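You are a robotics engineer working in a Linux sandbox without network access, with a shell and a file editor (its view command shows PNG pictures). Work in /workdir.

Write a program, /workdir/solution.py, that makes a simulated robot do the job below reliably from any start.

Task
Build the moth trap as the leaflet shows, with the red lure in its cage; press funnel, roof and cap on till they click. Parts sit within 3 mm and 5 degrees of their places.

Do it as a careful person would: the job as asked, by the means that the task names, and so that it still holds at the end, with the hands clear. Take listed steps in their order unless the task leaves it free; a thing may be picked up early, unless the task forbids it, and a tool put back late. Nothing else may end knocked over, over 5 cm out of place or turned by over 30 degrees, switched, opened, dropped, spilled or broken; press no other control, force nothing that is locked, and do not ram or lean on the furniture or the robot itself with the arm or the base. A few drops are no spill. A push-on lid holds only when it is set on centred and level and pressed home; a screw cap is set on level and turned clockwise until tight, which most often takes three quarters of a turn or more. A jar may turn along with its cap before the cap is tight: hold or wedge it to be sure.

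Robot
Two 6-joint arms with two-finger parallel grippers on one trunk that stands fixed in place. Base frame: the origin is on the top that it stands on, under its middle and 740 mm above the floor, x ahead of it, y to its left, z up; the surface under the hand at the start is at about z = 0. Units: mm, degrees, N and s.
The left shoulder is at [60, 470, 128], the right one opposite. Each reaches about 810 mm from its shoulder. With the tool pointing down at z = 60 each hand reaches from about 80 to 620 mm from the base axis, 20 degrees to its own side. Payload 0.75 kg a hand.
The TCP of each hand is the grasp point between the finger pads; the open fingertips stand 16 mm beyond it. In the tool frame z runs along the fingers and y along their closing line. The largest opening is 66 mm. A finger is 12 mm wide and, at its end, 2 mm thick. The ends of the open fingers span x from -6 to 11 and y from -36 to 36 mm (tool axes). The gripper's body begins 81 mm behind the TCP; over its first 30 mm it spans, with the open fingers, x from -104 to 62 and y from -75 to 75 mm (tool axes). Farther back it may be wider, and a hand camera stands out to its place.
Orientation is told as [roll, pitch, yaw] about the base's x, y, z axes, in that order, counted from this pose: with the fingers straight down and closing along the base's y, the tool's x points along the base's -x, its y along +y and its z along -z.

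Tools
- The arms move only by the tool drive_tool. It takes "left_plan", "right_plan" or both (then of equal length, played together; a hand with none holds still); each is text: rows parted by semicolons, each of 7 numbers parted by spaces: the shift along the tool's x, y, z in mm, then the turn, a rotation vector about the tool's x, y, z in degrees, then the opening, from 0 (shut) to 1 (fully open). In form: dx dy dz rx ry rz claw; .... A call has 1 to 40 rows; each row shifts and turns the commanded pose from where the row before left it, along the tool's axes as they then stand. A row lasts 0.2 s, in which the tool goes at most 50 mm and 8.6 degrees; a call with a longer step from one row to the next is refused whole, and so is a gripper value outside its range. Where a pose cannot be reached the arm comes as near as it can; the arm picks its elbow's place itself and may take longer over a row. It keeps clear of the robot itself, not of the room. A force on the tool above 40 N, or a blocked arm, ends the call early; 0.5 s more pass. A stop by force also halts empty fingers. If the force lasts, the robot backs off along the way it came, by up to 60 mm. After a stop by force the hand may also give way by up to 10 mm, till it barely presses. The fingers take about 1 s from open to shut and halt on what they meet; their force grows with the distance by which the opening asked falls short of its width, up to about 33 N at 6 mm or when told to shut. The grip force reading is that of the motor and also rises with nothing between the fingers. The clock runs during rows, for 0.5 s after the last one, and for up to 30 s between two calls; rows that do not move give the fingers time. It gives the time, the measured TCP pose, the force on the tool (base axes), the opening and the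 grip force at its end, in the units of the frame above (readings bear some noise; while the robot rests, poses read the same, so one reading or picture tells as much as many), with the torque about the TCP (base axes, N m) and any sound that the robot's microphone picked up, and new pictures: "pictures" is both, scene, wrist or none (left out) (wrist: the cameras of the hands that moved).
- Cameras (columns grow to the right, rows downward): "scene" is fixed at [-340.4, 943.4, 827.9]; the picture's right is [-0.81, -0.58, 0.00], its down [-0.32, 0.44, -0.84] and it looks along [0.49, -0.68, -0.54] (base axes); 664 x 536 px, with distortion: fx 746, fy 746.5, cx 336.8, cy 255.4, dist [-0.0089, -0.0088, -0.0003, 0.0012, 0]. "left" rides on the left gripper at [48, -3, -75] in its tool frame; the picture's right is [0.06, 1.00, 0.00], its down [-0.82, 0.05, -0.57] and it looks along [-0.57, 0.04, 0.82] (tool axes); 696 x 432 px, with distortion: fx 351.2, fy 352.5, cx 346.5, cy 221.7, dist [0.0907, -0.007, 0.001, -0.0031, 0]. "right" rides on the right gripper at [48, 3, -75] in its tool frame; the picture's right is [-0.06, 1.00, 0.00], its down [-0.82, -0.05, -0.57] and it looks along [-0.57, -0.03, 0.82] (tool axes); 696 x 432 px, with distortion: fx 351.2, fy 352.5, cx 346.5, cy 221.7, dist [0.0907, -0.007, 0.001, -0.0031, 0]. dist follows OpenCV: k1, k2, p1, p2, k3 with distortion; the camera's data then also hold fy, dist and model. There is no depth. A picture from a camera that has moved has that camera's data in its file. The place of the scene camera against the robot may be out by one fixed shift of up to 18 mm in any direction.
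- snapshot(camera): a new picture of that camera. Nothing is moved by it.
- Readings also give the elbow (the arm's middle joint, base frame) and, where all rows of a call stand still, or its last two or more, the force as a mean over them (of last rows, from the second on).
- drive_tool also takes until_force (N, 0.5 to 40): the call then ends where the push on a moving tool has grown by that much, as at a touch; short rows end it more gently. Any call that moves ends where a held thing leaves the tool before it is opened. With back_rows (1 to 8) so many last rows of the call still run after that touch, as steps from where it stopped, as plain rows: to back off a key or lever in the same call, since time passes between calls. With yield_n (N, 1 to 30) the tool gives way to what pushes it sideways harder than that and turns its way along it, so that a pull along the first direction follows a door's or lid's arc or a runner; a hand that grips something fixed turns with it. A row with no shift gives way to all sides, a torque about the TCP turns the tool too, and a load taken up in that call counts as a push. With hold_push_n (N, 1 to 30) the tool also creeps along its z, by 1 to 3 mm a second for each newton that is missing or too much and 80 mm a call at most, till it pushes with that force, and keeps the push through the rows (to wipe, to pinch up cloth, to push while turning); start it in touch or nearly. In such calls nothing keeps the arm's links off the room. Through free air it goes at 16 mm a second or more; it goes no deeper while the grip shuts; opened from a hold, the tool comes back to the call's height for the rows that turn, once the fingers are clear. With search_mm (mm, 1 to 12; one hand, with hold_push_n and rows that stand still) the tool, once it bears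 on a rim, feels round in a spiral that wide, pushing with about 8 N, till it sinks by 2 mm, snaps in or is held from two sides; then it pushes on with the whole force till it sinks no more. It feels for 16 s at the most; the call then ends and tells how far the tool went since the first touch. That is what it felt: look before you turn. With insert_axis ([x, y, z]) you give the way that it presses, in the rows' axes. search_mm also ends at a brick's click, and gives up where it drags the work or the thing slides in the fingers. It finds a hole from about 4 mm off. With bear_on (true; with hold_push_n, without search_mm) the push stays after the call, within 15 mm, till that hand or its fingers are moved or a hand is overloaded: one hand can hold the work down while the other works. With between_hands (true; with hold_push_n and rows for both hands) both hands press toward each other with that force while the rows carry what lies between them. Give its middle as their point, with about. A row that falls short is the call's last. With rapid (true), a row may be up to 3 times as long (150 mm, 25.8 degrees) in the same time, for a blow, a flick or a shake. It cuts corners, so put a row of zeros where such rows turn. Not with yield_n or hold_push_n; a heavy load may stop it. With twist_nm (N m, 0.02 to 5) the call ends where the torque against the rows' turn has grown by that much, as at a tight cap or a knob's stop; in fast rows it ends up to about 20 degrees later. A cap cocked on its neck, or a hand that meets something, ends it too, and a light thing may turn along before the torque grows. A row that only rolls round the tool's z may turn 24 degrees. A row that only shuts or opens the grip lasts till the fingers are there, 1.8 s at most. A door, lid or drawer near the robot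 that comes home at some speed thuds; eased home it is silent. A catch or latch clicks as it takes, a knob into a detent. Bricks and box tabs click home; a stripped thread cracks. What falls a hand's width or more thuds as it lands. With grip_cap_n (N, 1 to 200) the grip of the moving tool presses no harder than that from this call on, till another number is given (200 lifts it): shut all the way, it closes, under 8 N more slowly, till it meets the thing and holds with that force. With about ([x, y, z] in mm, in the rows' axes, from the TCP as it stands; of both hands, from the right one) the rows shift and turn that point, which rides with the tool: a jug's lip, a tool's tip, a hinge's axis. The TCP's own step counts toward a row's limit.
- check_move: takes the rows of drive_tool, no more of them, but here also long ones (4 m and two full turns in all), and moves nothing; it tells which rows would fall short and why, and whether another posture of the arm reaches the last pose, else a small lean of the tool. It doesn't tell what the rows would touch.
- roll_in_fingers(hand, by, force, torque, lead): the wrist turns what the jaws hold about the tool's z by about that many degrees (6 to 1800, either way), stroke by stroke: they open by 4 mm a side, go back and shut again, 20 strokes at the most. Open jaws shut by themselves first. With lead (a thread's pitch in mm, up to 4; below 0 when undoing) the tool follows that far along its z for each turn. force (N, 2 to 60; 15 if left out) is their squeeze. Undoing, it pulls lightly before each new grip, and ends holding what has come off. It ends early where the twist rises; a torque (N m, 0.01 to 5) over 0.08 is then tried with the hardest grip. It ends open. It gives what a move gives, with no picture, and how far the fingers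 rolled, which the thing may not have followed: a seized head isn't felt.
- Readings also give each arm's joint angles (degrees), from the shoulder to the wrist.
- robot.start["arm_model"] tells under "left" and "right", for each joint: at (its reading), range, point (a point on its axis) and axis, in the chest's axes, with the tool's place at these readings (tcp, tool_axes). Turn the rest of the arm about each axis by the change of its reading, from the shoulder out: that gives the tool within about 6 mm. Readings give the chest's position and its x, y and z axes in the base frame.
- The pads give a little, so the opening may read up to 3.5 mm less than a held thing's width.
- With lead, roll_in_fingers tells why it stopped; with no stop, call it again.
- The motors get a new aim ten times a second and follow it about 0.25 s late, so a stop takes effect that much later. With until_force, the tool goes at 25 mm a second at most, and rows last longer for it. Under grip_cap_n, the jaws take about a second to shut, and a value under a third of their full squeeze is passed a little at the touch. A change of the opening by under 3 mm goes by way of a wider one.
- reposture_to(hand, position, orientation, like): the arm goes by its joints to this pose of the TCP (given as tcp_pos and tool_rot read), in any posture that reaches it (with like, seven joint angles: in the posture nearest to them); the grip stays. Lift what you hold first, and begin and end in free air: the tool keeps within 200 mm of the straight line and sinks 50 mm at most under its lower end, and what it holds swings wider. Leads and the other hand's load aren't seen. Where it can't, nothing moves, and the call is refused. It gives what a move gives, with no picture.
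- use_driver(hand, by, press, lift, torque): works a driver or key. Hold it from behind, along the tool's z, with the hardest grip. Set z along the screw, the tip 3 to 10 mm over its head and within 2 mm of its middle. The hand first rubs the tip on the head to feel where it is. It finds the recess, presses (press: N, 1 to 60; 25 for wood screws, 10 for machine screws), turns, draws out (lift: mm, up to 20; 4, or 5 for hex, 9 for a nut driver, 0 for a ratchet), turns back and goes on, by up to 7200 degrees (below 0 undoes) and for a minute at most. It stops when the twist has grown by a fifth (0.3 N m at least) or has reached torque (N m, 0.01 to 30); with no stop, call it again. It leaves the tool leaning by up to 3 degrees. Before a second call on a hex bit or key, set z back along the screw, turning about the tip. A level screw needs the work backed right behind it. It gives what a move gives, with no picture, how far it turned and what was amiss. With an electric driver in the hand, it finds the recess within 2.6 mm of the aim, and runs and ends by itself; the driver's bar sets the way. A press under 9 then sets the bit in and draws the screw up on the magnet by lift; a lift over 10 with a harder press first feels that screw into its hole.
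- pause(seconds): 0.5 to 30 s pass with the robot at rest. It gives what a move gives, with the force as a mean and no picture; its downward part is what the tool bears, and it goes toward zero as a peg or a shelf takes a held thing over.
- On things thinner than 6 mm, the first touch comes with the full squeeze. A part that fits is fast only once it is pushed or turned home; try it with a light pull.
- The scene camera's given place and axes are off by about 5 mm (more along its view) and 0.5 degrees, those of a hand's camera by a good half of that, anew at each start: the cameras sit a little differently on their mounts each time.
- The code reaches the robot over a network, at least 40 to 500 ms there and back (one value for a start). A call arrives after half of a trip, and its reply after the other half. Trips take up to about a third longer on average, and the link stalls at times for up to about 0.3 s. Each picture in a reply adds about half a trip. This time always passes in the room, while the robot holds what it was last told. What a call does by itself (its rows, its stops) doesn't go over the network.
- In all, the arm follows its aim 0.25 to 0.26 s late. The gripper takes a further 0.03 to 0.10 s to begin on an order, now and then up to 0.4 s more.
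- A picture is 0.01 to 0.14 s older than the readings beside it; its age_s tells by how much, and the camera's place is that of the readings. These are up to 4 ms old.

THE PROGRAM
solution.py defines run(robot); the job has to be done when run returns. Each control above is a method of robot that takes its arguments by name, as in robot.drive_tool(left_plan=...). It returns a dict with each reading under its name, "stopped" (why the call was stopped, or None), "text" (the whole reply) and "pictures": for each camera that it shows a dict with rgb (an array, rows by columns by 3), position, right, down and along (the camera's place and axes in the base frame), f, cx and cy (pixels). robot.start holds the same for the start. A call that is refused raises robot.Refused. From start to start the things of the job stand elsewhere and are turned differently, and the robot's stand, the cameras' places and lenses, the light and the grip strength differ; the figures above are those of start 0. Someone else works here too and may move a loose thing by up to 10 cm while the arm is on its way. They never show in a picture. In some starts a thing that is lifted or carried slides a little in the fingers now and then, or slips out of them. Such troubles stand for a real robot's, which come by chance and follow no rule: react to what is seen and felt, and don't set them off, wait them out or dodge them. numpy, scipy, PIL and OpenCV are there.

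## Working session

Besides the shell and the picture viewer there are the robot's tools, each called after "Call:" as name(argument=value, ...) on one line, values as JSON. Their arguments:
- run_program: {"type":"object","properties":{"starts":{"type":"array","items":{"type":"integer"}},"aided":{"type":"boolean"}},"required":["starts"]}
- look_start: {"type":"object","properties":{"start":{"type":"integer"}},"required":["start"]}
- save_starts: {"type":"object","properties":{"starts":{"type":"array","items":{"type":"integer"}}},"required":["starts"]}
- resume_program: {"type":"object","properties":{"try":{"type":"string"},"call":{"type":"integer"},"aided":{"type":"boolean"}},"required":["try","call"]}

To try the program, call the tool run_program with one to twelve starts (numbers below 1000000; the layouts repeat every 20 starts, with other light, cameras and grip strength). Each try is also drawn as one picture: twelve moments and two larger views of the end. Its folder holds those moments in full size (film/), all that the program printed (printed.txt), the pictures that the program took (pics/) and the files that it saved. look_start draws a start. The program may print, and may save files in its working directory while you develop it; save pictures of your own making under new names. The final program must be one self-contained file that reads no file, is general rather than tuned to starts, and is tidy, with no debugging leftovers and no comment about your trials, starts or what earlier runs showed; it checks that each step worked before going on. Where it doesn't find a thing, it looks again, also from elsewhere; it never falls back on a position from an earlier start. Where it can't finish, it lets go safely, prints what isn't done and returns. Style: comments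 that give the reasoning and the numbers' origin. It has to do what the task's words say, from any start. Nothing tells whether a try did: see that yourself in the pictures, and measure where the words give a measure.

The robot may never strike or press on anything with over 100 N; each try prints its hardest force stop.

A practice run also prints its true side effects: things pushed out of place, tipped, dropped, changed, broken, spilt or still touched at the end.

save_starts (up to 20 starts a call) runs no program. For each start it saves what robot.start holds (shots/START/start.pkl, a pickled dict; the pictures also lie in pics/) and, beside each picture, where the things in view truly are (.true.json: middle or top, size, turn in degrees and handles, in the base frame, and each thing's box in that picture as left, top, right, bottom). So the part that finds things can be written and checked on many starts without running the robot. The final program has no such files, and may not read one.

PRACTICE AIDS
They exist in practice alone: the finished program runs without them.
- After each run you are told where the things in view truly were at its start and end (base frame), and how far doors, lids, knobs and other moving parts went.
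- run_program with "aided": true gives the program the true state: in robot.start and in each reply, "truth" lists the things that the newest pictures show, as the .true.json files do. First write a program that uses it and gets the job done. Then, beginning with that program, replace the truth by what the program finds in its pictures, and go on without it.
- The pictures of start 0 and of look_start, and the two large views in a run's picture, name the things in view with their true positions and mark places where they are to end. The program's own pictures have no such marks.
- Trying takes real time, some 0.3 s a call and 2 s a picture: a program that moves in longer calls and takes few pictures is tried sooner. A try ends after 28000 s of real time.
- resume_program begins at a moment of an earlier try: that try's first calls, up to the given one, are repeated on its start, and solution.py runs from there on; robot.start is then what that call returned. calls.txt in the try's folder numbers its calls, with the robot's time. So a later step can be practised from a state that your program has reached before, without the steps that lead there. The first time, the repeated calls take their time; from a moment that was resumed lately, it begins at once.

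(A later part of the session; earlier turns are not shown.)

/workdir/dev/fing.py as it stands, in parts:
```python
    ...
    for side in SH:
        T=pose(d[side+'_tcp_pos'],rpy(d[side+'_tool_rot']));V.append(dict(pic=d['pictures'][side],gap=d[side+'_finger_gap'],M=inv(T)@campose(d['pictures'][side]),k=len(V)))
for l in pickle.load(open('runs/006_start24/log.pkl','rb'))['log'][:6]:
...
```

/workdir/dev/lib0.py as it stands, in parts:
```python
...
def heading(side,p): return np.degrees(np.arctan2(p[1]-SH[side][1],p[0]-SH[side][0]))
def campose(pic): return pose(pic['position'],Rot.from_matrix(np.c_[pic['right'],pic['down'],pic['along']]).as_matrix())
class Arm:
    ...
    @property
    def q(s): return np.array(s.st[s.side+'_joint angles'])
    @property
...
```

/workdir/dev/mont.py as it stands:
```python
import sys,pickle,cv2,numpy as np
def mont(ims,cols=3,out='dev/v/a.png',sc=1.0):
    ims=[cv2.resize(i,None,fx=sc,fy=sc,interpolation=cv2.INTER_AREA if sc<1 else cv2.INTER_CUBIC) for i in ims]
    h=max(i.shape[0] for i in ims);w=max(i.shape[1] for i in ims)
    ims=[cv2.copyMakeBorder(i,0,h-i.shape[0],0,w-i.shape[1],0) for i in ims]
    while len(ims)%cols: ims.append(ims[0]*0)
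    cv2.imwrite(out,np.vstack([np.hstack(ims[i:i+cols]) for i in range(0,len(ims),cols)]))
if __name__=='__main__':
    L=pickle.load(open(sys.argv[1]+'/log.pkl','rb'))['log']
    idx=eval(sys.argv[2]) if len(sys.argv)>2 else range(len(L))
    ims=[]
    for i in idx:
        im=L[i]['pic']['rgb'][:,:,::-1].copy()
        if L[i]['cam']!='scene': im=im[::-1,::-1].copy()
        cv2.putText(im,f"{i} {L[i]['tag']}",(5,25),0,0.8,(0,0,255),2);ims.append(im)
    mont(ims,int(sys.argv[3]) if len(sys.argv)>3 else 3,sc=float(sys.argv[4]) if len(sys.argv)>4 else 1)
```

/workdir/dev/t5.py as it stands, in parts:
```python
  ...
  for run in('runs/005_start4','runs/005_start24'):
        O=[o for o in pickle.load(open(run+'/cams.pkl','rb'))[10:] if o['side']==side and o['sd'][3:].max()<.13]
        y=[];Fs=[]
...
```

```bash
cd /workdir; mkdir -p dev/src; cat > dev/src/a_base.py <<'E'
import cv2
import numpy as np

SIDES = ("left", "right")
X_AXIS, Y_AXIS, UP = np.eye(3)


# ----------------------------------------------------------------------------
# Poses: 4 x 4 matrices, in mm; angles in degrees
# ----------------------------------------------------------------------------

def rot(vector):
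    return cv2.Rodrigues(np.radians(np.asarray(vector, float)))[0]


def rotvec(matrix):
    return np.degrees(cv2.Rodrigues(np.ascontiguousarray(matrix))[0].ravel())


def pose(position=(0, 0, 0), turn=np.eye(3)):
    result = np.eye(4)
    result[:3, :3], result[:3, 3] = turn, position
    return result


def inv(frame):
    return pose(-frame[:3, :3].T @ frame[:3, 3], frame[:3, :3].T)


def apply(frame, points):
    return np.asarray(points, float) @ frame[:3, :3].T + frame[:3, 3]


def nudged(frame, step):
    """The frame shifted by step[:3] and turned by step[3:] about its own origin (outer axes)."""
    return pose(frame[:3, 3] + step[:3], rot(step[3:]) @ frame[:3, :3])


def between(start, end):
    """The step for which nudged(start, step) is end."""
    return np.r_[end[:3, 3] - start[:3, 3], rotvec(end[:3, :3] @ start[:3, :3].T)]


def raised(frame, height):
    return pose(frame[:3, 3] + height * UP, frame[:3, :3])


def norm(vector):
    return float(np.linalg.norm(vector))


def wrap(angle, period=360):
    return (angle + period / 2) % period - period / 2


def bearing(vector):
    return float(np.degrees(np.arctan2(vector[1], vector[0])))


def outward(angle):
    return rot(angle * UP)[:, 0]


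def tilt(frame):
    return float(np.degrees(np.arccos(np.clip(frame[2, 2], -1, 1))))


def ring(radius, height, count, phase=0.0):
    angle = np.radians(phase) + np.arange(count) * 2 * np.pi / count
    return np.c_[radius * np.cos(angle), radius * np.sin(angle), np.full(count, float(height))]


def grid(*axes):
    return np.stack(np.meshgrid(*axes, indexing="ij"), -1).reshape(-1, len(axes)).astype(float)


# ----------------------------------------------------------------------------
# The parts. All are turned shapes; the figures are measured from close
# pictures, with z = 0 at the foot of the upright part.
# ----------------------------------------------------------------------------

TABLE, WHITE, YELLOW, GREEN, RED, BLACK, OTHER = range(7)


class Solid:
    """An outline of (radius, z, sharp) corners, spun about an upright axis.

    It runs outward along the underside, up the outside and back over the top.
    Corners marked sharp show as crisp circles in a picture.
    """

    def __init__(self, colour, outline, at=(0, 0, 0)):
        self.colour, self.at = colour, np.array(at, float)
        self.r, self.z, self.sharp = np.array(outline, float).T
        dr, self.dz = np.diff(self.r), np.diff(self.z)
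        # The light comes from above: faces that look up are bright, those in a hole are dark.
        self.shade = (-dr - 0.3 * (self.dz < 0) * abs(self.dz)) / np.hypot(dr, self.dz)
        self.dz = np.where(self.dz == 0, 1e-3, self.dz)
        self.slope = dr / self.dz

    def hit(self, eye, rays):
        """Where along each ray the solid is first met, and the shade of that face."""
        eye = eye - self.at
        a0, a1 = self.r[:-1] + self.slope * (eye[2] - self.z[:-1]), self.slope * rays[:, 2:]
        a = (rays[:, :2] ** 2).sum(1)[:, None] - a1 ** 2
        b = (rays[:, :2] @ eye[:2])[:, None] - a0 * a1
        with np.errstate(all="ignore"):
            root = np.sqrt(b * b - a * (eye[:2] @ eye[:2] - a0 ** 2))
            t = np.stack([(-b - root) / a, (-b + root) / a])
            along = (eye[2] + t * rays[:, 2:] - self.z[:-1]) / self.dz
            t = np.where((along >= 0) & (along <= 1) & (t > 0), t, np.inf).min(0)
        return t.min(1), self.shade[t.argmin(1)]

    def edges(self, eye, spacing):
        """Points and tangents of the sharp circles and of the side contours seen from eye."""
        points, tangents = [], []
        for r, z in zip(self.r[self.sharp > 0], self.z[self.sharp > 0]):
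            unit = ring(1, 0, int(np.clip(2 * np.pi * r / spacing, 12, 160)))
            points.append(r * unit + z * UP)
            tangents.append(np.cross(UP, unit))
        eye = eye - self.at
        for r, z, dz, slope in zip(self.r, self.z, self.dz, self.slope):
            cosine = (r + slope * (eye[2] - z)) / max(norm(eye[:2]), 1e-6)
            if dz > 4 and abs(cosine) < 0.97:
                rise = np.linspace(0, dz, int(np.clip(dz / spacing, 2, 30)) + 2)[1:-1, None]
                for sign in (-1, 1):
                    unit = outward(bearing(eye) + sign * np.degrees(np.arccos(cosine)))
                    points.append((r + slope * rise) * unit + (z + rise) * UP)
                    tangents.append(np.tile(slope * unit + UP, (len(rise), 1)))
        return np.vstack(points) + self.at, np.vstack(tangents)


class Shape:
    def __init__(self, *solids):
        self.solids, self.colour = solids, solids[0].colour
        self.radius = solids[0].r.max()
        self.height = max(solid.z.max() for solid in solids)
        self.middle = self.height / 2 * UP
        self.hull = np.vstack([ring(r, z, 12) + solid.at for solid in solids
                               for r, z in zip(solid.r, solid.z) if r > 0])


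POST_CIRCLE = 57.0
POSTS = ring(POST_CIRCLE, 0, 4, 45)
SHAPES = {
    "pot": Shape(Solid(WHITE, [(0, 0, 0), (52, 0, 1), (63.5, 93, 0), (65, 93, 1), (65, 105, 1),
                               (61, 105, 1), (49, 3, 0), (0, 3, 0)])),
    "funnel": Shape(Solid(YELLOW, [(16, 0, 0), (58, 0, 0), (58, 6, 0), (65, 6, 1), (65, 34.5, 1),
                                   (51, 34.5, 1), (16, 0.5, 1), (16, 0, 0)]),
                    *[Solid(YELLOW, [(6, 34.5, 0), (6, 78, 1), (3, 78, 0), (3, 84.5, 0),
                                     (2, 86.3, 1), (0, 87, 0)], at) for at in POSTS]),
    "roof": Shape(Solid(GREEN, [(12.3, 0, 0), (78, 0, 1), (78, 12, 1), (19, 18, 1), (19, 32, 1),
                                (16, 32, 0), (16, 40, 1), (12.3, 40, 1), (12.3, 0, 0)]),
                  *[Solid(YELLOW, [(4.9, 15.2, 1), (0, 15.3, 0)], at) for at in POSTS]),
    "cap": Shape(Solid(WHITE, [(0, 0, 0), (20.7, 0, 1), (20.7, 26, 1), (0, 26, 0)])),
    "cage": Shape(Solid(BLACK, [(0, 0, 0), (11, 0, 1), (11, 40, 0), (15.5, 40, 1), (15.5, 42, 1),
                                (11.3, 42, 0), (11.3, 53, 1), (9.2, 53, 1), (9.2, 2, 0), (0, 2, 0)])),
    "lure": Shape(Solid(RED, [(0, 0, 0), (6.3, 0, 1), (6.3, 21.5, 1), (0, 21.5, 0)])),
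}


# ----------------------------------------------------------------------------
# The robot. Link lengths and joint ranges are those of robot.start["arm_model"].
# ----------------------------------------------------------------------------

SHOULDER = {"left": np.array([60, 470, 128.0]), "right": np.array([60, -470, 128.0])}
SENSE = {"left": -1, "right": 1}            # the arms' turning joints count in mirrored senses
UPPER_ARM, FOREARM, HAND = np.array([60, 0, 300.0]), 300.0, 200.0
JOINT_RANGE = np.array([[-175, -104, 2, -175, -105, -175], [175, 70, 178, 175, 126, 175]])
FINGERS_DOWN = np.diag([-1.0, 1, -1])
OPENING = 66.0
TIP = np.array([2.5, 0, 16.0])              # middle of the fingertips, tool frame


def tool_pose(position, heading, lean=0.0):
    """Fingers closing level, leaning from straight down toward the heading; the camera is behind."""
    return pose(position, rot(heading * UP) @ rot(-lean * Y_AXIS) @ FINGERS_DOWN)


def forward(side, joints, stretch=(0, 0)):
    """Elbow, wrist and tool pose at these joint angles."""
    sense = SENSE[side]
    turn = rot(sense * joints[0] * UP) @ rot(joints[1] * Y_AXIS)
    elbow = SHOULDER[side] + turn @ (UPPER_ARM + stretch[0] * UP)
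    turn = turn @ rot(joints[2] * Y_AXIS)
    wrist = elbow + (FOREARM + stretch[1]) * turn[:, 2]
    turn = turn @ rot(sense * joints[3] * UP) @ rot(joints[4] * Y_AXIS) @ rot(sense * joints[5] * UP)
    return elbow, wrist, pose(wrist + HAND * turn[:, 2], turn)


def inverse(side, tool):
    """Joint angles for a tool pose (elbow up, wrist bent down), or None beyond the reach."""
    reach = tool[:3, 3] - HAND * tool[:3, 2] - SHOULDER[side]
    upper, span = norm(UPPER_ARM), norm(reach)
    if not 100 < span < upper + FOREARM:
        return None
    waist = bearing(reach)
    kink = np.degrees(np.arctan2(UPPER_ARM[0], UPPER_ARM[2]))
    bend = np.degrees(np.arccos((span ** 2 - upper ** 2 - FOREARM ** 2) / (2 * upper * FOREARM)))
    lift = np.degrees(np.arccos((span ** 2 + upper ** 2 - FOREARM ** 2) / (2 * upper * span)))
    shoulder = np.degrees(np.arctan2(norm(reach[:2]), reach[2])) - lift - kink
    rest = (rot(waist * UP) @ rot((shoulder + bend + kink) * Y_AXIS)).T @ tool[:3, :3]
    return np.array([SENSE[side] * waist, shoulder, bend + kink, SENSE[side] * bearing(rest[:, 2]),
                     tilt(rest), SENSE[side] * bearing([-rest[2, 0], rest[2, 1]])])


def rod(start, end, radius):
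    """A row of balls (x, y, z, radius) that fills a capsule."""
    count = int(norm(np.subtract(end, start)) / radius) + 2
    return np.c_[np.linspace(start, end, count), np.full(count, float(radius))]


def moved(frame, balls):
    return np.c_[apply(frame, balls[:, :3]), balls[:, 3]]


# The gripper's body is the box given for it, and the wrist behind that.
GRIPPER_BODY = np.vstack([
    np.c_[grid(np.linspace(-89, 47, 7), np.linspace(-60, 60, 6), [-96, -125]), np.full(84, 16.0)],
    rod([0, 0, -140], [0, 0, -200], 45)])
# The mast between the arms leans back from its foot; each arm stands on a wide plate.
MAST = np.vstack([rod([0, 0, 10], [0, 0, 50], 55), rod([0, 0, 70], [-130, 0, 560], 28)])
ARM_FEET = {side: np.vstack([np.c_[ring(75, 0, 12) + at * [1, 1, 0], np.full(12, 32.0)],
                             rod(at * [1, 1, 0.2], at, 65)]) for side, at in SHOULDER.items()}


def finger_balls(gap):
    """Both fingers, tool frame. Each is a wedge, 2 mm thick and 11 mm wide at its tip."""
    balls = []
    for back in (2, 7, 14, 24, 37, 53, 72):
        half_thick, half_wide = min(1 + 0.19 * back, 13), 5.5 + 0.3 * back
        for x in np.linspace(-1, 1, 3) * (half_wide - half_thick):
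            balls += [(TIP[0] + x, sign * (gap / 2 + half_thick), TIP[2] - back, 1.2 * half_thick)
                      for sign in (-1, 1)]
    return np.array(balls)


def arm_balls(side, joints, tool, gap):
    elbow, wrist, _ = forward(side, joints)
    return np.vstack([moved(tool, finger_balls(gap)), moved(tool, GRIPPER_BODY),
                      rod(wrist, elbow, 38), rod(elbow, SHOULDER[side], 42)])


# The leaflet is a sheet 420 mm wide that leans back from its front edge to a height of 265 mm.
LEAFLET_HALF_WIDTH, LEAFLET_TOP = 210.0, np.array([185, 0, 265.0])
E
cat > dev/src/b_view.py <<'E'


# ----------------------------------------------------------------------------
# One picture
# ----------------------------------------------------------------------------

# Corners of one finger (tool frame; y counts outward from the half gap), for masking it.
FINGER_HULL = np.array([(-1.7, -0.2, 16), (6, -0.2, 16), (7.9, 2.6, 16), (13.8, 13.7, -12),
                        (20, 25, -42), (31, 28, -58), (31, 3, -58), (-11.9, 2.6, -12),
                        (-29, 6, -60), (-29, 28, -60), (20, 28, -68), (20, 3, -68)])
# The three straight edges that outline a fingertip, each running with the finger on one side.
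FINGER_LINES = np.array([[(-2.5, 0, 13.8), (-11.86, 2.61, -12)],
                         [(13.78, 13.71, -12), (8.35, 3.5, 13.8)],
                         [(4.5, -0.18, 16), (-0.2, -0.19, 16)]])


class View:
    """A picture with its lens, its pixels sorted by colour and what hides the parts in it."""

    def __init__(self, camera, picture):
        self.camera = camera
        self.given = pose(picture["position"], rot(rotvec(
            np.c_[picture["right"], picture["down"], picture["along"]])))
        self.focal = np.array([picture["f"], picture.get("fy", picture["f"])])
        self.centre = np.array([picture["cx"], picture["cy"]])
        self.dist = np.array(picture.get("dist", np.zeros(5)), float)
        self.image = cv2.GaussianBlur(picture["rgb"].astype(np.float32), (0, 0), 0.7)
        self.size = np.array(self.image.shape[1::-1])
        self.pose = self.given
        self.colours = None
        self.clutter = np.full(self.image.shape[:2], np.inf, np.float32)    # depth of the robot

    def lens(self, points):
        """Pixels of points in the camera's frame; those beside or behind it land far outside."""
        ahead = points[..., 2] > 0.6 * np.hypot(points[..., 0], points[..., 1])
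        x, y = np.moveaxis(points[..., :2] / np.where(ahead, points[..., 2], 1e9)[..., None], -1, 0)
        k1, k2, p1, p2, k3 = self.dist
        r2 = x * x + y * y
        gain = 1 + r2 * (k1 + r2 * (k2 + r2 * k3))
        bent = np.stack([x * gain + 2 * p1 * x * y + p2 * (r2 + 2 * x * x),
                         y * gain + 2 * p2 * x * y + p1 * (r2 + 2 * y * y)], -1)
        return np.where(ahead[..., None], bent * self.focal + self.centre, -9999.0)

    def project(self, points):
        return self.lens(apply(inv(self.pose), points))

    def depth(self, points):
        return (points - self.pose[:3, 3]) @ self.pose[:3, 2]

    def rays(self, pixels):
        """Directions in the base frame, scaled to a depth of one."""
        flat = (np.reshape(pixels, (-1, 1, 2)) - self.centre) / self.focal
        flat = cv2.undistortPoints(flat, np.eye(3), self.dist)[:, 0]
        return np.c_[flat, np.ones(len(flat))] @ self.pose[:3, :3].T

    def on_level(self, pixels, height):
        rays = self.rays(pixels)
        return self.pose[:3, 3] + rays * (height - self.pose[2, 3]) / np.minimum(rays[:, 2:], -1e-3)

    def lookup(self, image, pixels, outside):
        index = np.rint(pixels).astype(int)
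        inside = ((index >= 1) & (index < self.size - 1)).all(-1)
        index = np.clip(index, 0, self.size - 1)
        return np.where(inside, image[index[..., 1], index[..., 0]], outside)

    def sort_colours(self, tone):
        """Sorts the pixels by colour and returns the table's tone, which serves as a grey card.

        The scales are logarithms of colour ratios, which shadows leave alone. On the first the
        table lies 0.4 above white, and the limit is set half way. Where little of the table
        shows, the tone from this camera's last picture stands in.
        """
        red, green, blue = np.moveaxis(np.log(self.image + 4), -1, 0)
        scales = np.stack([blue - red, green - (red + blue) / 2, np.log(self.image.mean(2) + 4)], -1)
        spots = self.project(grid(np.arange(-40, 640, 8), np.arange(-560, 560, 8), [0]))
        spots = spots[self.lookup(self.clutter, spots, 0) == np.inf].astype(int)
        spots = scales[spots[:, 1], spots[:, 0]]
        spots = spots[(spots[:, 0] > 0.2) & (abs(spots[:, 1]) < 0.15) & (spots[:, 2] > 4.1)]
        if len(spots) > 150:
            tone = np.median(spots, 0)
        bluish, greenish, light = np.moveaxis(scales - tone, -1, 0)
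        reddish = red - green + tone[0] / 2 + tone[1] - 0.2
        colours = np.full(bluish.shape, OTHER, np.uint8)
        colours[(bluish > -0.2) & (abs(greenish) < 0.2)] = TABLE
        colours[(bluish <= -0.2) & (bluish > -0.7) & (abs(greenish) < 0.12) & (light > -0.4)] = WHITE
        colours[(bluish > -0.75) & (abs(greenish) < 0.2)
                & ((light < -1.05) | (light < -0.5) & (bluish < -0.1))] = BLACK
        colours[(greenish > 0.2) & (bluish > -0.6)] = GREEN
        colours[(bluish < -0.9) & (reddish > -0.05)] = YELLOW
        colours[(bluish < -0.75) & (reddish > 0.5)] = RED
        self.colours = colours
        return tone

    def hide_balls(self, balls):
        depth, pixels = self.depth(balls[:, :3]), self.project(balls[:, :3])
        for i in np.argsort(-depth):
            if pixels[i, 0] > -9000 and depth[i] > balls[i, 3] + 10:
                # Toward the picture's edge a ball is drawn out; the margin covers that.
                size = balls[i, 3] * norm(balls[i, :3] - self.pose[:3, 3]) / depth[i] ** 2
                cv2.circle(self.clutter, tuple(int(v) for v in pixels[i]),
                           int(self.focal[0] * size) + 3, float(depth[i]), -1)

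    def hide_fingers(self, mount, gap):
        for sign in (-1, 1):
            corners = apply(inv(mount), (FINGER_HULL + gap / 2 * Y_AXIS) * [1, sign, 1])
            flat = corners[:, :2] / np.maximum(corners[:, 2:], 1)
            outline = cv2.convexHull((flat * self.focal + self.centre).astype(np.int32))
            cv2.fillConvexPoly(self.clutter, outline, 1.0)
            cv2.polylines(self.clutter, [outline], True, 1.0, 11)

    def across(self, pixels, normals, reach):
        """Offsets, in half pixels, along the normals; the pixels there; the colour's slope there."""
        offsets = np.arange(-reach - 1, reach + 1.01, 0.5)
        spots = (pixels[:, None] + offsets[:, None] * normals[:, None]).astype(np.float32)
        values = cv2.remap(self.image, spots[..., 0], spots[..., 1], cv2.INTER_CUBIC)
        return offsets[1:-1], spots[:, 1:-1], values[:, 2:] - values[:, :-2]


def peaks(strength, offsets, allowed=True):
    """For each row the offset of its best peak, between the samples, and whether it has one."""
    left, mid, right = strength[:, :-2], strength[:, 1:-1], strength[:, 2:]
    fine = offsets[1:-1] + 0.25 * (left - right) / np.minimum(left - 2 * mid + right, -1e-6)
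    # Grain makes slopes of 1 to 2 grey levels a pixel. Of two edges the nearer is preferred.
    score = (mid * ((mid >= left) & (mid >= right) & (mid > 3)
                    & np.broadcast_to(allowed, strength.shape)[:, 1:-1])
             * np.exp(-(offsets[1:-1] / offsets[-1]) ** 2))
    best = np.arange(len(score)), score.argmax(1)
    return fine[best], score[best] > 0


def normals_at(to_pixels, points, tangents):
    pixels = to_pixels(points)
    along = to_pixels(points + 0.05 * tangents) - pixels
    along /= np.linalg.norm(along, axis=1)[:, None] + 1e-12
    return pixels, along[:, ::-1] * [1, -1]


def slopes(function, count, step=0.02):
    """The Jacobian of function at zero."""
    base = function(np.zeros(count))
    return np.stack([(function(step * unit) - base) / step for unit in np.eye(count)], -1)


def fit_mount(view, mount, gap):
    """The camera's place on its hand, from the outline of the open fingers; None if unclear."""
    points = np.vstack([np.linspace(*line, count) for line, count in zip(FINGER_LINES, (14, 14, 5))])
    tangents = np.repeat(FINGER_LINES[:, 1] - FINGER_LINES[:, 0], (14, 14, 5), 0) / 20
    points = np.vstack([(points + gap / 2 * Y_AXIS) * [1, sign, 1] for sign in (1, -1)])
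    tangents = np.vstack([tangents * [sign, 1, sign] for sign in (1, -1)])
    step, stiffness = np.zeros(6), np.diag(1 / MOUNT_SPREAD ** 2)
    for reach in (26, 20, 14, 9, 5, 3, 2):
        def to_pixels(points, extra=np.zeros(6)):
            return view.lens(apply(inv(nudged(mount, step + extra)), points))
        pixels, normals = normals_at(to_pixels, points, tangents)
        offsets, _, slope = view.across(pixels, normals, reach)
        miss, found = peaks(-slope.mean(2), offsets)
        jacobian = slopes(lambda extra: (to_pixels(points, extra) * normals).sum(1), 6)
        weighted = jacobian.T * found / (1 + (4 * miss / reach) ** 2) / 0.5 ** 2
        step += np.linalg.solve(weighted @ jacobian + stiffness, weighted @ miss - stiffness @ step)
    return step if (found & (abs(miss) < 0.5)).mean() > 0.8 else None


def trace(view, pixels, places):
    """What the parts, standing at these places, show at the pixels: depth, name, colour, shade."""
    rays = view.rays(pixels)
    depth, shade = np.full(len(rays), np.inf), np.zeros(len(rays))
    names, colours = np.full(len(rays), "", "U8"), np.full(len(rays), TABLE)
    for name, place in places.items():
        shape, eye = SHAPES[name], apply(inv(place), view.pose[:3, 3])
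        local = rays @ place[:3, :3]
        miss = np.linalg.norm(np.cross(shape.middle - eye, local), axis=1) / np.linalg.norm(local, axis=1)
        near = np.flatnonzero(miss < np.hypot(shape.radius, shape.height / 2))
        for solid in shape.solids if len(near) else ():
            t, face = solid.hit(eye, local[near])
            first = t < depth[near]
            index = near[first]
            depth[index], shade[index] = t[first], face[first]
            names[index], colours[index] = name, solid.colour
    return depth, names, colours, shade


class Match:
    """How well a part at a place agrees with the colours in a picture.

    Inside its outline the pixels should have its colour, and in a band around it they should not.
    """

    def __init__(self, view, name, place, others):
        self.view, self.colour = view, SHAPES[name].colour
        self.depth = view.depth(apply(place, SHAPES[name].middle))
        hull = view.project(apply(place, SHAPES[name].hull))
        hull = hull[hull[:, 0] > -9000]
        self.pixels, self.inside, self.area = np.zeros((0, 2)), np.zeros(0, bool), 1
        if len(hull) < 6:
            return
        band = 0.08 * np.ptp(hull, axis=0).min() + 3
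        low = np.maximum(hull.min(0) - band, -0.1 * view.size)
        high = np.minimum(hull.max(0) + band, 1.1 * view.size)
        if (high - low).min() < 6:
            return
        pixels = grid(*np.linspace(low, high, 30).T)
        own = trace(view, pixels, {name: place})[0]
        depth, _, colours, _ = trace(view, pixels, others)
        self.area = max(np.isfinite(own).sum(), 1)
        useful = np.where(np.isfinite(own), own < depth, colours != self.colour)
        self.pixels, self.inside = pixels[useful], np.isfinite(own)[useful]

    def evidence(self, shifts):
        """The pixels' colours under each shift; -1 where the robot may hide or mimic the part."""
        pixels = self.pixels + np.asarray(shifts, float)[..., None, :]
        clutter = self.view.lookup(self.view.clutter, pixels, 0)
        hidden = clutter < (np.inf if self.colour in (BLACK, WHITE) else self.depth + 30)
        return np.where(hidden, -1, self.view.lookup(self.view.colours, pixels, 0).astype(int))

    def best_shift(self, reach):
        shift = np.zeros(2)
        while True:
            shifts = shift + reach * grid(*[np.linspace(-1, 1, 9)] * 2)
            seen = self.evidence(shifts)
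            own = (seen == self.colour) - 1.0 * ((seen != self.colour) & (seen >= 0) & (seen != OTHER))
            # Hidden pixels add nothing either way, so a shift is scored by the part's colour that
            # it covers less the other colours that it covers.
            score = own[:, self.inside].sum(1) - 1e-3 * np.linalg.norm(shifts, axis=1)
            shift, reach = shifts[score.argmax()], reach / 3
            if reach < 1.5:
                return shift

    def judge(self):
        """Shares: of the part that shows; of that in its colour; of the band in it; of the band on the table."""
        seen = self.evidence([0, 0])
        inner, band = seen[self.inside & (seen >= 0)], seen[~self.inside & (seen >= 0)]
        if len(inner) < 12 or len(band) < 8:
            return 0.0, 0.0, 1.0, 0.0
        return (len(inner) / self.area, (inner == self.colour).sum() / max((inner != OTHER).sum(), 12),
                (band == self.colour).mean(), (band == TABLE).mean())


def slide_to_match(view, name, place, others, spread, reach):
    """Moves the part, in the ways its covariance allows, till it covers its colour best."""
    for _ in range(4):
        match = Match(view, name, place, others)
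        if not match.inside.any():
            break
        shift = match.best_shift(reach)
        if norm(shift) < 1.5:
            break
        focus = apply(inv(place), view.pose[:3, 3] + match.depth * view.rays(
            match.pixels[match.inside].mean(0))[0])
        jacobian = slopes(lambda step: view.project(apply(nudged(place, step), focus)), 6)
        gain = spread @ jacobian.T @ np.linalg.inv(jacobian @ spread @ jacobian.T + np.eye(2))
        place, reach = nudged(place, gain @ shift), max(reach / 2, 4)
    return place


def visible_edges(view, name, place, others):
    """The part's edges that should show: points, tangents, colours on either side, change of shade."""
    eye = apply(inv(place), view.pose[:3, 3])
    spacing = 3.5 * norm(eye - SHAPES[name].middle) / view.focal[0]
    sets = [solid.edges(eye, spacing) for solid in SHAPES[name].solids]
    points, tangents = (np.vstack(part) for part in zip(*sets))
    pixels, normals = normals_at(lambda p: view.project(apply(place, p)), points, tangents)
    depth = view.depth(apply(place, points))
    limit = np.inf if SHAPES[name].colour == BLACK else depth + 20
    keep = np.all([view.lookup(view.clutter, pixels + side * normals, 0) >= limit for side in (-3, 3)], 0)
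    if keep.sum() < 10:
        return None
    points, tangents, pixels, normals, depth = (a[keep] for a in (points, tangents, pixels, normals, depth))
    offsets = np.array([-2, -0.3, 0.3, 2])[:, None, None]
    met, names, colours, shade = (a.reshape(4, -1) for a in trace(
        view, pixels + offsets * normals, {**others, name: place}))
    outline = colours[1] != colours[2]
    contrast = np.where(outline, 0, shade[2] - shade[1])
    keep = ((met[1:3].max(0) > depth - 1.5) & (met[1:3].min(0) > depth - 12) & (names[1:3] == name).any(0)
            & (colours[0] == colours[1]) & (colours[2] == colours[3])
            & (outline | (abs(contrast) > 0.25) & (shade[0] == shade[1]) & (shade[2] == shade[3])))
    return points[keep], tangents[keep], colours[1:3, keep], contrast[keep]


def fit_edges(view, name, place, others, spread):
    """Fits the part to the edges in the picture, held only loosely by the covariance spread.

    Returns the fitted pose, rows and values with rows @ step = values + unit noise for a further
    step from that pose, and the share of the edges that were met; or None.
    """
    step = np.zeros(7)      # the pose, and how many pixels too fat the outline shows
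    stiffness = np.zeros((7, 7))
    stiffness[:6, :6], stiffness[6, 6] = np.linalg.inv(spread), 1 / 0.15 ** 2
    own = SHAPES[name].colour
    for turn, reach in enumerate((7, 5, 4, 3, 2.5, 2, 2)):
        fitted = nudged(place, step[:6])
        if turn in (0, 3):
            edges = visible_edges(view, name, fitted, others)
            if edges is None or len(edges[0]) < 10:
                return None
            points, tangents, sides, contrast = edges
        pixels, normals = normals_at(lambda p: view.project(apply(fitted, p)), points, tangents)
        offsets, spots, slope = view.across(pixels, normals, reach)
        before, after = (view.lookup(view.colours, spots + side * normals[:, None], OTHER) for side in (-2, 2))
        # An outline must have the part's colour on its own side only; an edge within the part
        # must grow lighter toward the face that looks up more.
        inward = (sides[1] == own) * 1.0 - (sides[0] == own)
        inner, outer = np.where(inward[:, None] > 0, (after, before), (before, after))
        allowed = np.where(inward[:, None] != 0, ((inner == own) | (inner == OTHER)) & (outer != own),
                           (inner != TABLE) & (outer != TABLE))
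        strength = np.where(inward[:, None] != 0, np.linalg.norm(slope, axis=2) / np.sqrt(3),
                            slope.mean(2) * np.sign(contrast)[:, None])
        miss, found = peaks(strength, offsets, allowed)
        miss = miss + inward * step[6]
        jacobian = np.c_[slopes(lambda extra: (view.project(apply(nudged(fitted, extra), points))
                                               * normals).sum(1), 6), -inward]
        noise = np.where(inward != 0, 0.45, 0.8)
        weighted = jacobian.T * found / (1 + (4 * miss / reach) ** 2) / noise ** 2
        information, pull = weighted @ jacobian, weighted @ miss
        step += np.linalg.solve(information + stiffness, pull - stiffness @ step)
    fat = information[:6, 6] / (information[6, 6] + stiffness[6, 6])
    pull = pull[:6] - fat * (pull[6] - stiffness[6, 6] * step[6])
    weights, axes = np.linalg.eigh(information[:6, :6] - np.outer(fat, information[6, :6]))
    root, axes = np.sqrt(weights[weights > 1e-3]), axes.T[weights > 1e-3]
    met = found & (abs(miss) < 1)
    if met.sum() < 10:
        return None
    return fitted, root[:, None] * axes, axes @ pull / root, met.mean()


def best_turn(view, name, place):
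    """The place with the turn at which the funnel's posts or the roof's dots lie on yellow."""
    if name not in ("funnel", "roof"):
        return place, np.inf
    marks = np.vstack([POSTS + z * UP for z in (range(45, 86, 4) if name == "funnel" else [15])])
    body, scores = SHAPES[name].solids[0], []
    eye = apply(inv(place), view.pose[:3, 3])
    for turn in range(90):
        points = marks @ rot(turn * UP).T
        pixels = view.project(apply(place, points))
        telling = view.lookup(view.clutter, pixels, 0) > view.depth(apply(place, points))
        if name == "funnel":    # posts tell only where they stand out from the body
            telling &= np.isinf(body.hit(eye, points - eye)[0])
        yellow = view.lookup(view.colours, pixels[telling], OTHER) == YELLOW
        scores.append(yellow.sum() - 0.5 * (~yellow).sum() * (name == "funnel"))
    smooth = sum(np.roll(scores, shift) * (4 - abs(shift)) for shift in range(-3, 4)) / 16
    return place @ pose(turn=rot(float(smooth.argmax()) * UP)), smooth.max() / (4 if name == "funnel" else 1)
E
cat > dev/src/c_world.py <<'E'


# ----------------------------------------------------------------------------
# What is where. One Kalman filter holds the errors of both arms, those of the
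# cameras and the parts' poses, so that every picture also calibrates the arm.
# ----------------------------------------------------------------------------

MOUNT_SPREAD = np.array([2.8, 1.5, 2.8, 0.3, 0.3, 0.3])     # as told of the hand cameras
DRIFT_SPREAD = np.array([0.6, 0.6, 0.6, 0.08, 0.08, 0.08])  # what the arm's model leaves over
ARM_SPREAD = np.r_[0.8, 0.8, 1.2, 2, 2, 3,      # zero errors of the joints; 2 to 6 degrees in all
                   3, 3, 1.5, 0.4, 0.4,         # shift and tilt of the arm's foot
                   1, 1,                        # lengths of the two long links
                   0.3, 0.3,                    # sag of shoulder and elbow, stretched out level
                   DRIFT_SPREAD, MOUNT_SPREAD]
DRIFT, MOUNT = slice(15, 21), slice(21, 27)
SCENE_SPREAD = np.array([12, 12, 12, 0.5, 0.5, 0.5])
ON_TABLE = np.array([1, 1, 0.002, 0.002, 0.002, 1])         # a standing part can only slide and turn


def spread_of(shift, lean, turn):
    return np.array([shift, shift, shift, lean, lean, turn], float)


class World:
    def __init__(self, start):
        self.slots, spreads = {}, []
        for name, spread in [("left", ARM_SPREAD), ("right", ARM_SPREAD), ("scene", SCENE_SPREAD),
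                             *[(name, np.ones(6)) for name in SHAPES]]:
            self.slots[name] = len(spreads) + np.arange(len(spread))
            spreads.extend(spread)
        self.state, self.cov = np.zeros(len(spreads)), np.diag(np.square(spreads))
        self.parent, self.origin = {}, {}       # a part rides on a hand, a part or the table (None)
        self.joints, self.read, self.gap = {}, {}, {}
        self.note(start)
        self.given_mount = {side: inv(self.read[side]) @ View(side, start["pictures"][side]).given
                            for side in SIDES}
        self.mount_known = set()
        self.tone = dict.fromkeys(start["pictures"], np.array([0.42, -0.02, 4.85]))
        self.leaflet = None

    def note(self, reply):
        """Takes over the readings of a reply."""
        for side in SIDES:
            if side + "_tcp_pos" not in reply:
                continue
            roll, pitch, yaw = reply[side + "_tool_rot"]
            read = pose(reply[side + "_tcp_pos"],
                        rot(yaw * UP) @ rot(pitch * Y_AXIS) @ rot(roll * X_AXIS) @ FINGERS_DOWN)
            # What the model leaves over changes with the posture, over some 200 mm or 50 degrees.
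            way = norm(between(self.read.get(side, read), read) * [1, 1, 1, 4, 4, 4])
            keep, slot = np.exp(-(way + 3) / 200), self.slots[side][DRIFT]
            self.state[slot] *= keep
            self.cov[slot] *= keep
            self.cov[:, slot] *= keep
            self.cov[slot, slot] += (1 - keep ** 2) * DRIFT_SPREAD ** 2
            self.read[side], self.gap[side] = read, reply[side + "_finger_gap"]
            self.joints[side] = np.delete(reply[side + "_joint angles"], 2)     # the third is a dummy

    def true_tool(self, side, read, joints, state):
        error = state[self.slots[side]]
        lever = np.sin(np.radians([joints[1] + 11, joints[1] + joints[2]]))
        bent = joints + error[:6] + np.r_[0, error[13] * lever.mean(), error[14] * lever[1], 0, 0, 0]
        foot = pose(SHOULDER[side])
        foot = nudged(foot, np.r_[error[6:11], 0]) @ inv(foot)
        # The joints read to 0.1 degrees only, so they give just the correction to the finer pose.
        tool = foot @ forward(side, bent, error[11:13])[2] @ inv(forward(side, joints)[2]) @ read
        return nudged(tool, error[DRIFT])

    def reading_for(self, side, tool):
        """What the arm must read for its tool to be truly there."""
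        read = tool
        for _ in range(3):
            joints = inverse(side, read)
            joints = self.joints[side] if joints is None else joints
            read = read @ inv(self.true_tool(side, read, joints, self.state)) @ tool
        return read

    def place(self, name, state=None):
        """The true pose of a hand or a part."""
        state = self.state if state is None else state
        if name is None:
            return np.eye(4)
        if name in SIDES:
            return self.true_tool(name, self.read[name], self.joints[name], state)
        return self.place(self.parent[name], state) @ self.relative(name, state)

    def relative(self, name, state=None):
        """The pose of a part on what carries it."""
        return nudged(self.origin[name], (self.state if state is None else state)[self.slots[name]])

    def mount(self, side, state):
        return nudged(self.given_mount[side], state[self.slots[side][MOUNT]])

    def camera(self, view, state):
        if view.camera == "scene":
            return nudged(view.given, state[self.slots["scene"]])
        return self.place(view.camera, state) @ self.mount(view.camera, state)

    def chain(self, name):
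        """The part and all that carries it."""
        return [name] + (self.chain(self.parent[name]) if self.parent.get(name) else [])

    def places(self, without=None):
        return {name: self.place(name) for name in self.parent if name != without}

    def jacobian(self, function, names):
        """Of a function of the state that depends on these hands, cameras and parts only."""
        index = np.unique(np.concatenate([self.slots[name] for name in names]))
        result = slopes(lambda step: function(self.state + np.bincount(index, step, len(self.state))),
                        len(index))
        full = np.zeros((len(result), len(self.state)))
        full[:, index] = result
        return full

    def put(self, name, parent, relative, spread):
        """Forgets what was known of a part and starts afresh."""
        slot = self.slots[name]
        self.parent[name], self.origin[name] = parent, relative
        self.state[slot] = self.cov[slot] = self.cov[:, slot] = 0
        self.cov[slot, slot] = np.square(spread)

    def loosen(self, name, spread):
        slot = self.slots[name]
        self.cov[slot, slot] += np.square(spread * (1 if self.parent[name] else ON_TABLE))

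    def forget(self, name):
        for other in [other for other in self.parent if name in self.chain(other)]:
            del self.parent[other]

    def correct(self, jacobian, innovation, noise):
        gain = self.cov @ jacobian.T @ np.linalg.inv(jacobian @ self.cov @ jacobian.T + noise)
        self.state = self.state + gain @ innovation
        self.cov = self.cov - gain @ jacobian @ self.cov
        self.cov = (self.cov + self.cov.T) / 2

    def open_view(self, camera, picture):
        view = View(camera, picture)
        if camera in SIDES and camera not in self.mount_known and self.gap[camera] > 60:
            step = fit_mount(view, self.given_mount[camera], self.gap[camera])
            if step is not None:
                slot = self.slots[camera][MOUNT]
                self.correct(np.eye(len(self.state))[slot], step - self.state[slot],
                             np.diag(spread_of(0.4, 0.2, 0.2) ** 2))
                self.mount_known.add(camera)
        view.pose = self.camera(view, self.state)
        view.hide_balls(np.vstack([MAST, *ARM_FEET.values(), *[
            arm_balls(side, self.joints[side], self.place(side), self.gap[side])
            for side in SIDES if side != camera]]))
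        if camera in SIDES:
            view.hide_fingers(self.mount(camera, self.state), self.gap[camera])
        self.tone[camera] = view.sort_colours(self.tone[camera])
        return view

    def see(self, camera, picture):
        """Takes in a picture. Its verdicts tell which parts were seen, had moved or were gone."""
        view = self.open_view(camera, picture)
        view.verdicts = {}
        for name in SHAPES:     # the large ones first: they tell most about the camera's pose
            if name in self.parent:
                view.verdicts[name] = self.track(view, name)
        for name in SHAPES:
            loose = self.parent.get(name) is None
            if loose and (name not in self.parent or view.verdicts.get(name) == "gone"):
                if self.search(view, name):
                    view.verdicts[name] = "moved"
        return view

    def track(self, view, name, turn_known=True):
        """Measures a part near where it is thought to be: "seen", "moved", "gone" or None."""
        shape, expected, others = SHAPES[name], self.place(name), self.places(name)
        if Match(view, name, expected, others).judge()[0] < 0.1:
            return None
        names = [view.camera] + self.chain(name)

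        def apparent(state):    # a wrong camera pose looks like a displaced part
            return view.pose @ inv(self.camera(view, state)) @ self.place(name, state)

        jacobian = self.jacobian(lambda state: between(expected, apparent(state)), names)
        spread = jacobian @ self.cov @ jacobian.T
        # The fit must be free to show a part that was pushed or has slid in the fingers.
        slack = spread_of(4, 3, 3) if self.parent[name] else spread_of(15, 1, 3) * ON_TABLE
        spread = 4 * spread + np.diag(slack ** 2 + 0.3 ** 2)
        scale = view.focal[0] / norm(apply(expected, shape.middle) - view.pose[:3, 3])
        reach = np.clip(scale * np.sqrt(np.linalg.eigvalsh(spread[:3, :3])[-1]), 5, 60)
        start = slide_to_match(view, name, expected, others, spread, reach)
        shown, agrees, spills, _ = Match(view, name, start, others).judge()
        if agrees < 0.6 or spills > 0.4:
            return "gone" if Match(view, name, expected, others).evidence([0, 0]).tolist().count(TABLE) > 0 and self.vacant(view, name, expected, others) else None
        fit = fit_edges(view, name, start, others, spread)
        if fit is None or fit[3] < 0.5:
            return None
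        fitted, rows, values, _ = fit
        # However many edges there are, the model of the part and the lens are only so good.
        ray = (fitted[:3, 3] - view.pose[:3, 3]) / view.focal[0]
        floor = np.diag(spread_of(0.1 + 0.2 * norm(ray), 8 / shape.radius, 0.15) ** 2)
        floor[:3, :3] += np.outer(ray, ray)
        noise = np.eye(len(rows)) + rows @ floor @ rows.T
        innovation = values - rows @ between(fitted, expected)
        verdict = "seen"
        surprise = innovation @ np.linalg.solve(
            rows @ jacobian @ self.cov @ jacobian.T @ rows.T + noise, innovation)
        view.notes = getattr(view, 'notes', []) + [(name, round(shown, 2), round(agrees, 2), round(spills, 2), round(fit[3], 2), round(surprise, 1))]  # DEV
        if surprise > 30:       # far beyond chance for six degrees of freedom
            if shown < 0.3 or fit[3] < 0.65:
                return None
            verdict = "moved"
            self.loosen(name if self.chain(name)[-1] in SIDES else self.chain(name)[-1],
                        spread_of(15, 8, 8))
        self.correct(rows @ jacobian, innovation, noise)
        view.pose = self.camera(view, self.state)
        return verdict

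    def vacant(self, view, name, place, others):
        match = Match(view, name, place, others)
        shown, agrees, _, _ = match.judge()
        return shown > 0.4 and agrees < 0.35

    def search(self, view, name):
        """Looks for a part anywhere on the table: a patch of its colour, size and outline."""
        shape, others = SHAPES[name], self.places(name)
        patches = (view.colours == shape.colour) & (view.clutter == np.inf)
        _, _, stats, centres = cv2.connectedComponentsWithStats(patches.astype(np.uint8))
        best, best_score = None, 0
        spread = np.diag((spread_of(30, 1, 1) * ON_TABLE) ** 2)
        for area, centre in zip(stats[1:, cv2.CC_STAT_AREA], centres[1:]):
            spot = view.on_level(centre, shape.height / 2)[0]
            scale = view.focal[0] / view.depth(spot)
            if not (-200 < spot[0] < 750 and abs(spot[1]) < 620
                    and 0.4 < area / scale ** 2 / shape.radius / max(shape.height, shape.radius) < 12):
                continue
            place = slide_to_match(view, name, pose(spot * [1, 1, 0]), others, spread, scale * shape.radius)
            shown, agrees, spills, table = Match(view, name, place, others).judge()
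            score = agrees - spills + table
            if shown > 0.45 and agrees > 0.7 and spills < 0.25 and table > 0.55 and score > best_score:
                best, best_score = place, score
        if best is None:
            return False
        best, marks = best_turn(view, name, best)
        if marks < 1.2:
            return False
        before = dict(self.parent), dict(self.origin), self.state.copy(), self.cov.copy()
        self.put(name, None, best, spread_of(25, 1, 8) * ON_TABLE)
        if self.track(view, name) in ("seen", "moved"):
            return True
        self.parent, self.origin, self.state, self.cov = before
        return False
E
cat > dev/build.sh <<'E'
#!/bin/sh
cd /workdir; cat dev/src/*.py > dev/sol.py
E
chmod +x dev/build.sh; dev/build.sh
cat > dev/viz.py <<'E'
from sol import *
from mont import mont
import pickle
np.set_printoptions(precision=2,suppress=True,linewidth=170)
PAL=np.array([[160,90,40],[255,255,255],[0,220,255],[0,200,0],[0,0,255],[0,0,0],[200,0,200]],np.uint8)
def draw(w,v,rgb,sc=1,cls=False,text=''):
    im=(PAL[v.colours] if cls else rgb[:,:,::-1]).copy()
    m=np.isfinite(v.clutter);im[m]=(im[m]*.7+np.array([0,40,70])).astype(np.uint8)
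    im=cv2.resize(im,None,fx=sc,fy=sc,interpolation=cv2.INTER_CUBIC)
    for n,p in w.places().items():
        e=visible_edges(v,n,p,w.places(n))
        if e is None: continue
        col={'seen':(255,0,255),'moved':(255,255,0)}.get(v.verdicts.get(n),(0,0,255))
        for u in v.project(apply(p,e[0])): cv2.circle(im,tuple(np.round(((u+.5)*sc-.5)*16).astype(int)),14,col,-1,cv2.LINE_AA,4)
    if v.camera!='scene': im=im[::-1,::-1].copy()
    cv2.putText(im,text,(5,22),0,.7,(0,0,255),2)
    return im
def tname(t): return t['name'].split()[-1]
E
cat > dev/t6.py <<'E'
from viz import *
import sys,time
from scipy.spatial.transform import Rotation as Rot
run=sys.argv[1]
d=pickle.load(open(run+'/log.pkl','rb'));w=World(d['start']);ims=[]
import os
O=pickle.load(open(run+'/cams.pkl','rb')) if os.path.exists(run+'/cams.pkl') else None
def step(c,pic,tr,tag):
    t=time.time();v=w.see(c,pic);T={tname(t):t for t in tr}
    print(tag,c,f'{time.time()-t:.1f}s',' '.join(f"{n}:{(v.verdicts.get(n) or '-')[0]}({w.place(n)[0,3]-T[n]['centre'][0]:.1f},{w.place(n)[1,3]-T[n]['centre'][1]:.1f})" for n in w.parent if n in T),[(n[0],n[-1]) for n in getattr(v,'notes',[]) if n[-1]>15].__repr__().replace('np.float64',''))
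    ims.append(draw(w,v,pic['rgb'],text=str(tag)))
for c in('scene','left','right'): step(c,d['start']['pictures'][c],d['start']['truth'],'s')
for i,l in enumerate(d['log']):
    if i not in eval(sys.argv[2]): continue
    s=l['side'];w.note({s+'_tcp_pos':l['T'][:3,3],s+'_tool_rot':Rot.from_matrix(l['T'][:3,:3]@FINGERS_DOWN).as_euler('xyz',degrees=True),s+'_finger_gap':l['gap'],s+'_joint angles':l['q']})
    step(s,l['pic'],l['truth'],i)
for s in SIDES: print(w.state[w.slots[s]])
mont([ims[i] for i in eval(sys.argv[3])],3,sc=.9)
E
python3 dev/t6.py runs/004_start4 "range(19)" "[0,1,2,6,11,19]"
```

```text
s scene 1.6s pot:m(-4.4,-2.5) roof:m(0.2,-2.1) cap:m(-3.5,-0.6) cage:m(-1.7,-2.0) lure:m(-1.9,0.5) []
s left 0.7s pot:-(-10.0,-8.6) roof:-(-6.3,-8.8) cap:s(-9.0,-7.1) cage:-(-7.8,-8.3) lure:s(-7.7,-6.4) []
s right 0.5s pot:-(-5.5,-2.5) roof:s(-0.2,-2.2) cap:-(-4.8,-0.4) cage:-(-2.5,-1.9) lure:s(-3.0,0.8) []
0 left 0.6s pot:s(-1.4,-1.6) roof:s(1.9,-2.0) cap:s(-0.5,-0.4) cage:s(0.8,-1.9) lure:-(0.8,0.3) []
1 left 0.6s pot:s(-1.6,-1.3) roof:-(1.9,-1.9) cap:s(-0.6,-0.2) cage:s(0.7,-1.9) lure:-(0.8,0.5) []
2 left 1.3s pot:s(-1.4,-1.3) roof:s(2.1,-2.1) cap:s(-0.4,-0.3) cage:s(0.9,-1.9) lure:s(0.9,0.2) funnel:m(-2.3,0.7) []
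3 left 0.6s pot:s(-1.4,-1.2) roof:-(2.1,-2.0) cap:s(-0.4,-0.2) cage:-(0.9,-1.8) lure:-(1.0,0.3) funnel:s(-2.0,0.7) []
4 left 0.5s pot:-(-1.4,-1.2) roof:-(2.0,-1.9) cap:s(-0.4,-0.1) cage:-(0.9,-1.7) lure:s(1.0,0.2) funnel:-(-1.9,0.8) [('cap', (16.0))]
5 left 0.8s pot:-(-1.1,-1.1) roof:s(2.5,-2.2) cap:s(-0.1,-0.0) cage:-(1.2,-1.8) lure:s(1.5,0.0) funnel:-(-1.7,0.9) []
6 left 0.7s pot:-(-1.3,-1.3) roof:-(2.6,-2.4) cap:s(-0.1,-0.2) cage:-(1.2,-2.0) lure:s(1.4,-0.1) funnel:s(-2.2,0.7) []
7 left 0.6s pot:-(-1.3,-1.3) roof:-(2.6,-2.4) cap:s(-0.1,-0.3) cage:-(1.2,-2.0) lure:-(1.5,-0.2) funnel:s(-2.3,0.6) []
8 left 0.5s pot:-(-1.3,-1.2) roof:-(2.5,-2.3) cap:-(-0.2,-0.2) cage:-(1.2,-1.9) lure:-(1.4,-0.0) funnel:s(-2.4,0.7) []
9 left 0.7s pot:-(-1.4,-1.2) roof:s(2.4,-2.1) cap:s(-0.2,-0.2) cage:-(1.1,-1.9) lure:s(1.3,0.0) funnel:s(-2.5,0.6) []
10 right 0.4s pot:-(-2.9,-0.6) roof:s(-0.5,-2.0) cap:-(-1.6,-0.1) cage:-(-1.2,-1.5) lure:s(-0.6,-0.2) funnel:-(-3.2,0.9) []
11 right 0.4s pot:-(-2.6,-0.2) roof:s(0.1,-1.3) cap:-(-1.3,0.4) cage:-(-0.7,-1.0) lure:-(-0.2,0.4) funnel:-(-3.0,1.4) []
12 right 0.6s pot:-(-2.7,-0.0) roof:s(0.0,-1.4) cap:-(-1.5,0.5) cage:s(-0.7,-0.7) lure:s(-0.4,0.5) funnel:-(-3.1,1.5) []
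13 right 0.4s pot:-(-2.6,0.1) roof:s(0.0,-1.4) cap:-(-1.5,0.7) cage:s(-0.7,-0.5) lure:-(-0.4,0.6) funnel:-(-3.1,1.6) []
14 right 1.0s pot:-(-2.5,0.3) roof:-(0.2,-1.1) cap:s(-1.3,0.9) cage:s(-0.5,-0.5) lure:s(-0.3,0.8) funnel:-(-3.0,1.8) []
15 right 1.0s pot:-(-2.5,0.3) roof:-(0.2,-1.2) cap:s(-1.2,0.8) cage:s(-0.5,-0.5) lure:s(-0.2,0.7) funnel:s(-3.0,1.9) []
16 right 1.1s pot:-(-2.3,0.2) roof:-(0.5,-1.3) cap:s(-1.1,0.8) cage:s(-0.3,-0.6) lure:s(0.1,0.7) funnel:s(-2.9,1.9) []
17 right 0.3s pot:-(-2.3,0.3) roof:-(0.6,-1.2) cap:-(-1.0,0.9) cage:-(-0.2,-0.5) lure:s(0.2,0.8) funnel:-(-2.9,2.0) []
18 right 0.2s pot:-(-2.3,0.2) roof:-(0.5,-1.4) cap:-(-1.0,0.8) cage:-(-0.3,-0.7) lure:s(0.2,0.7) funnel:-(-2.9,1.9) []
[-0.9  -0.45 -0.    1.72  1.2   1.83 -0.35  2.8   0.06 -0.28  0.45  0.28  1.01 -0.09 -0.08 -0.11  0.14 -0.2  -0.02  0.    0.03  3.77 -2.   -2.53 -0.2  -0.03 -0.1 ]
[-0.   -0.29  0.59  0.71 -0.95  2.41 -0.01 -3.27  1.14  0.09 -0.05  0.17  0.74 -0.09 -0.05 -0.71 -0.48  0.26 -0.03  0.02  0.   -3.63 -0.62  0.38  0.17  0.07  0.27]
```

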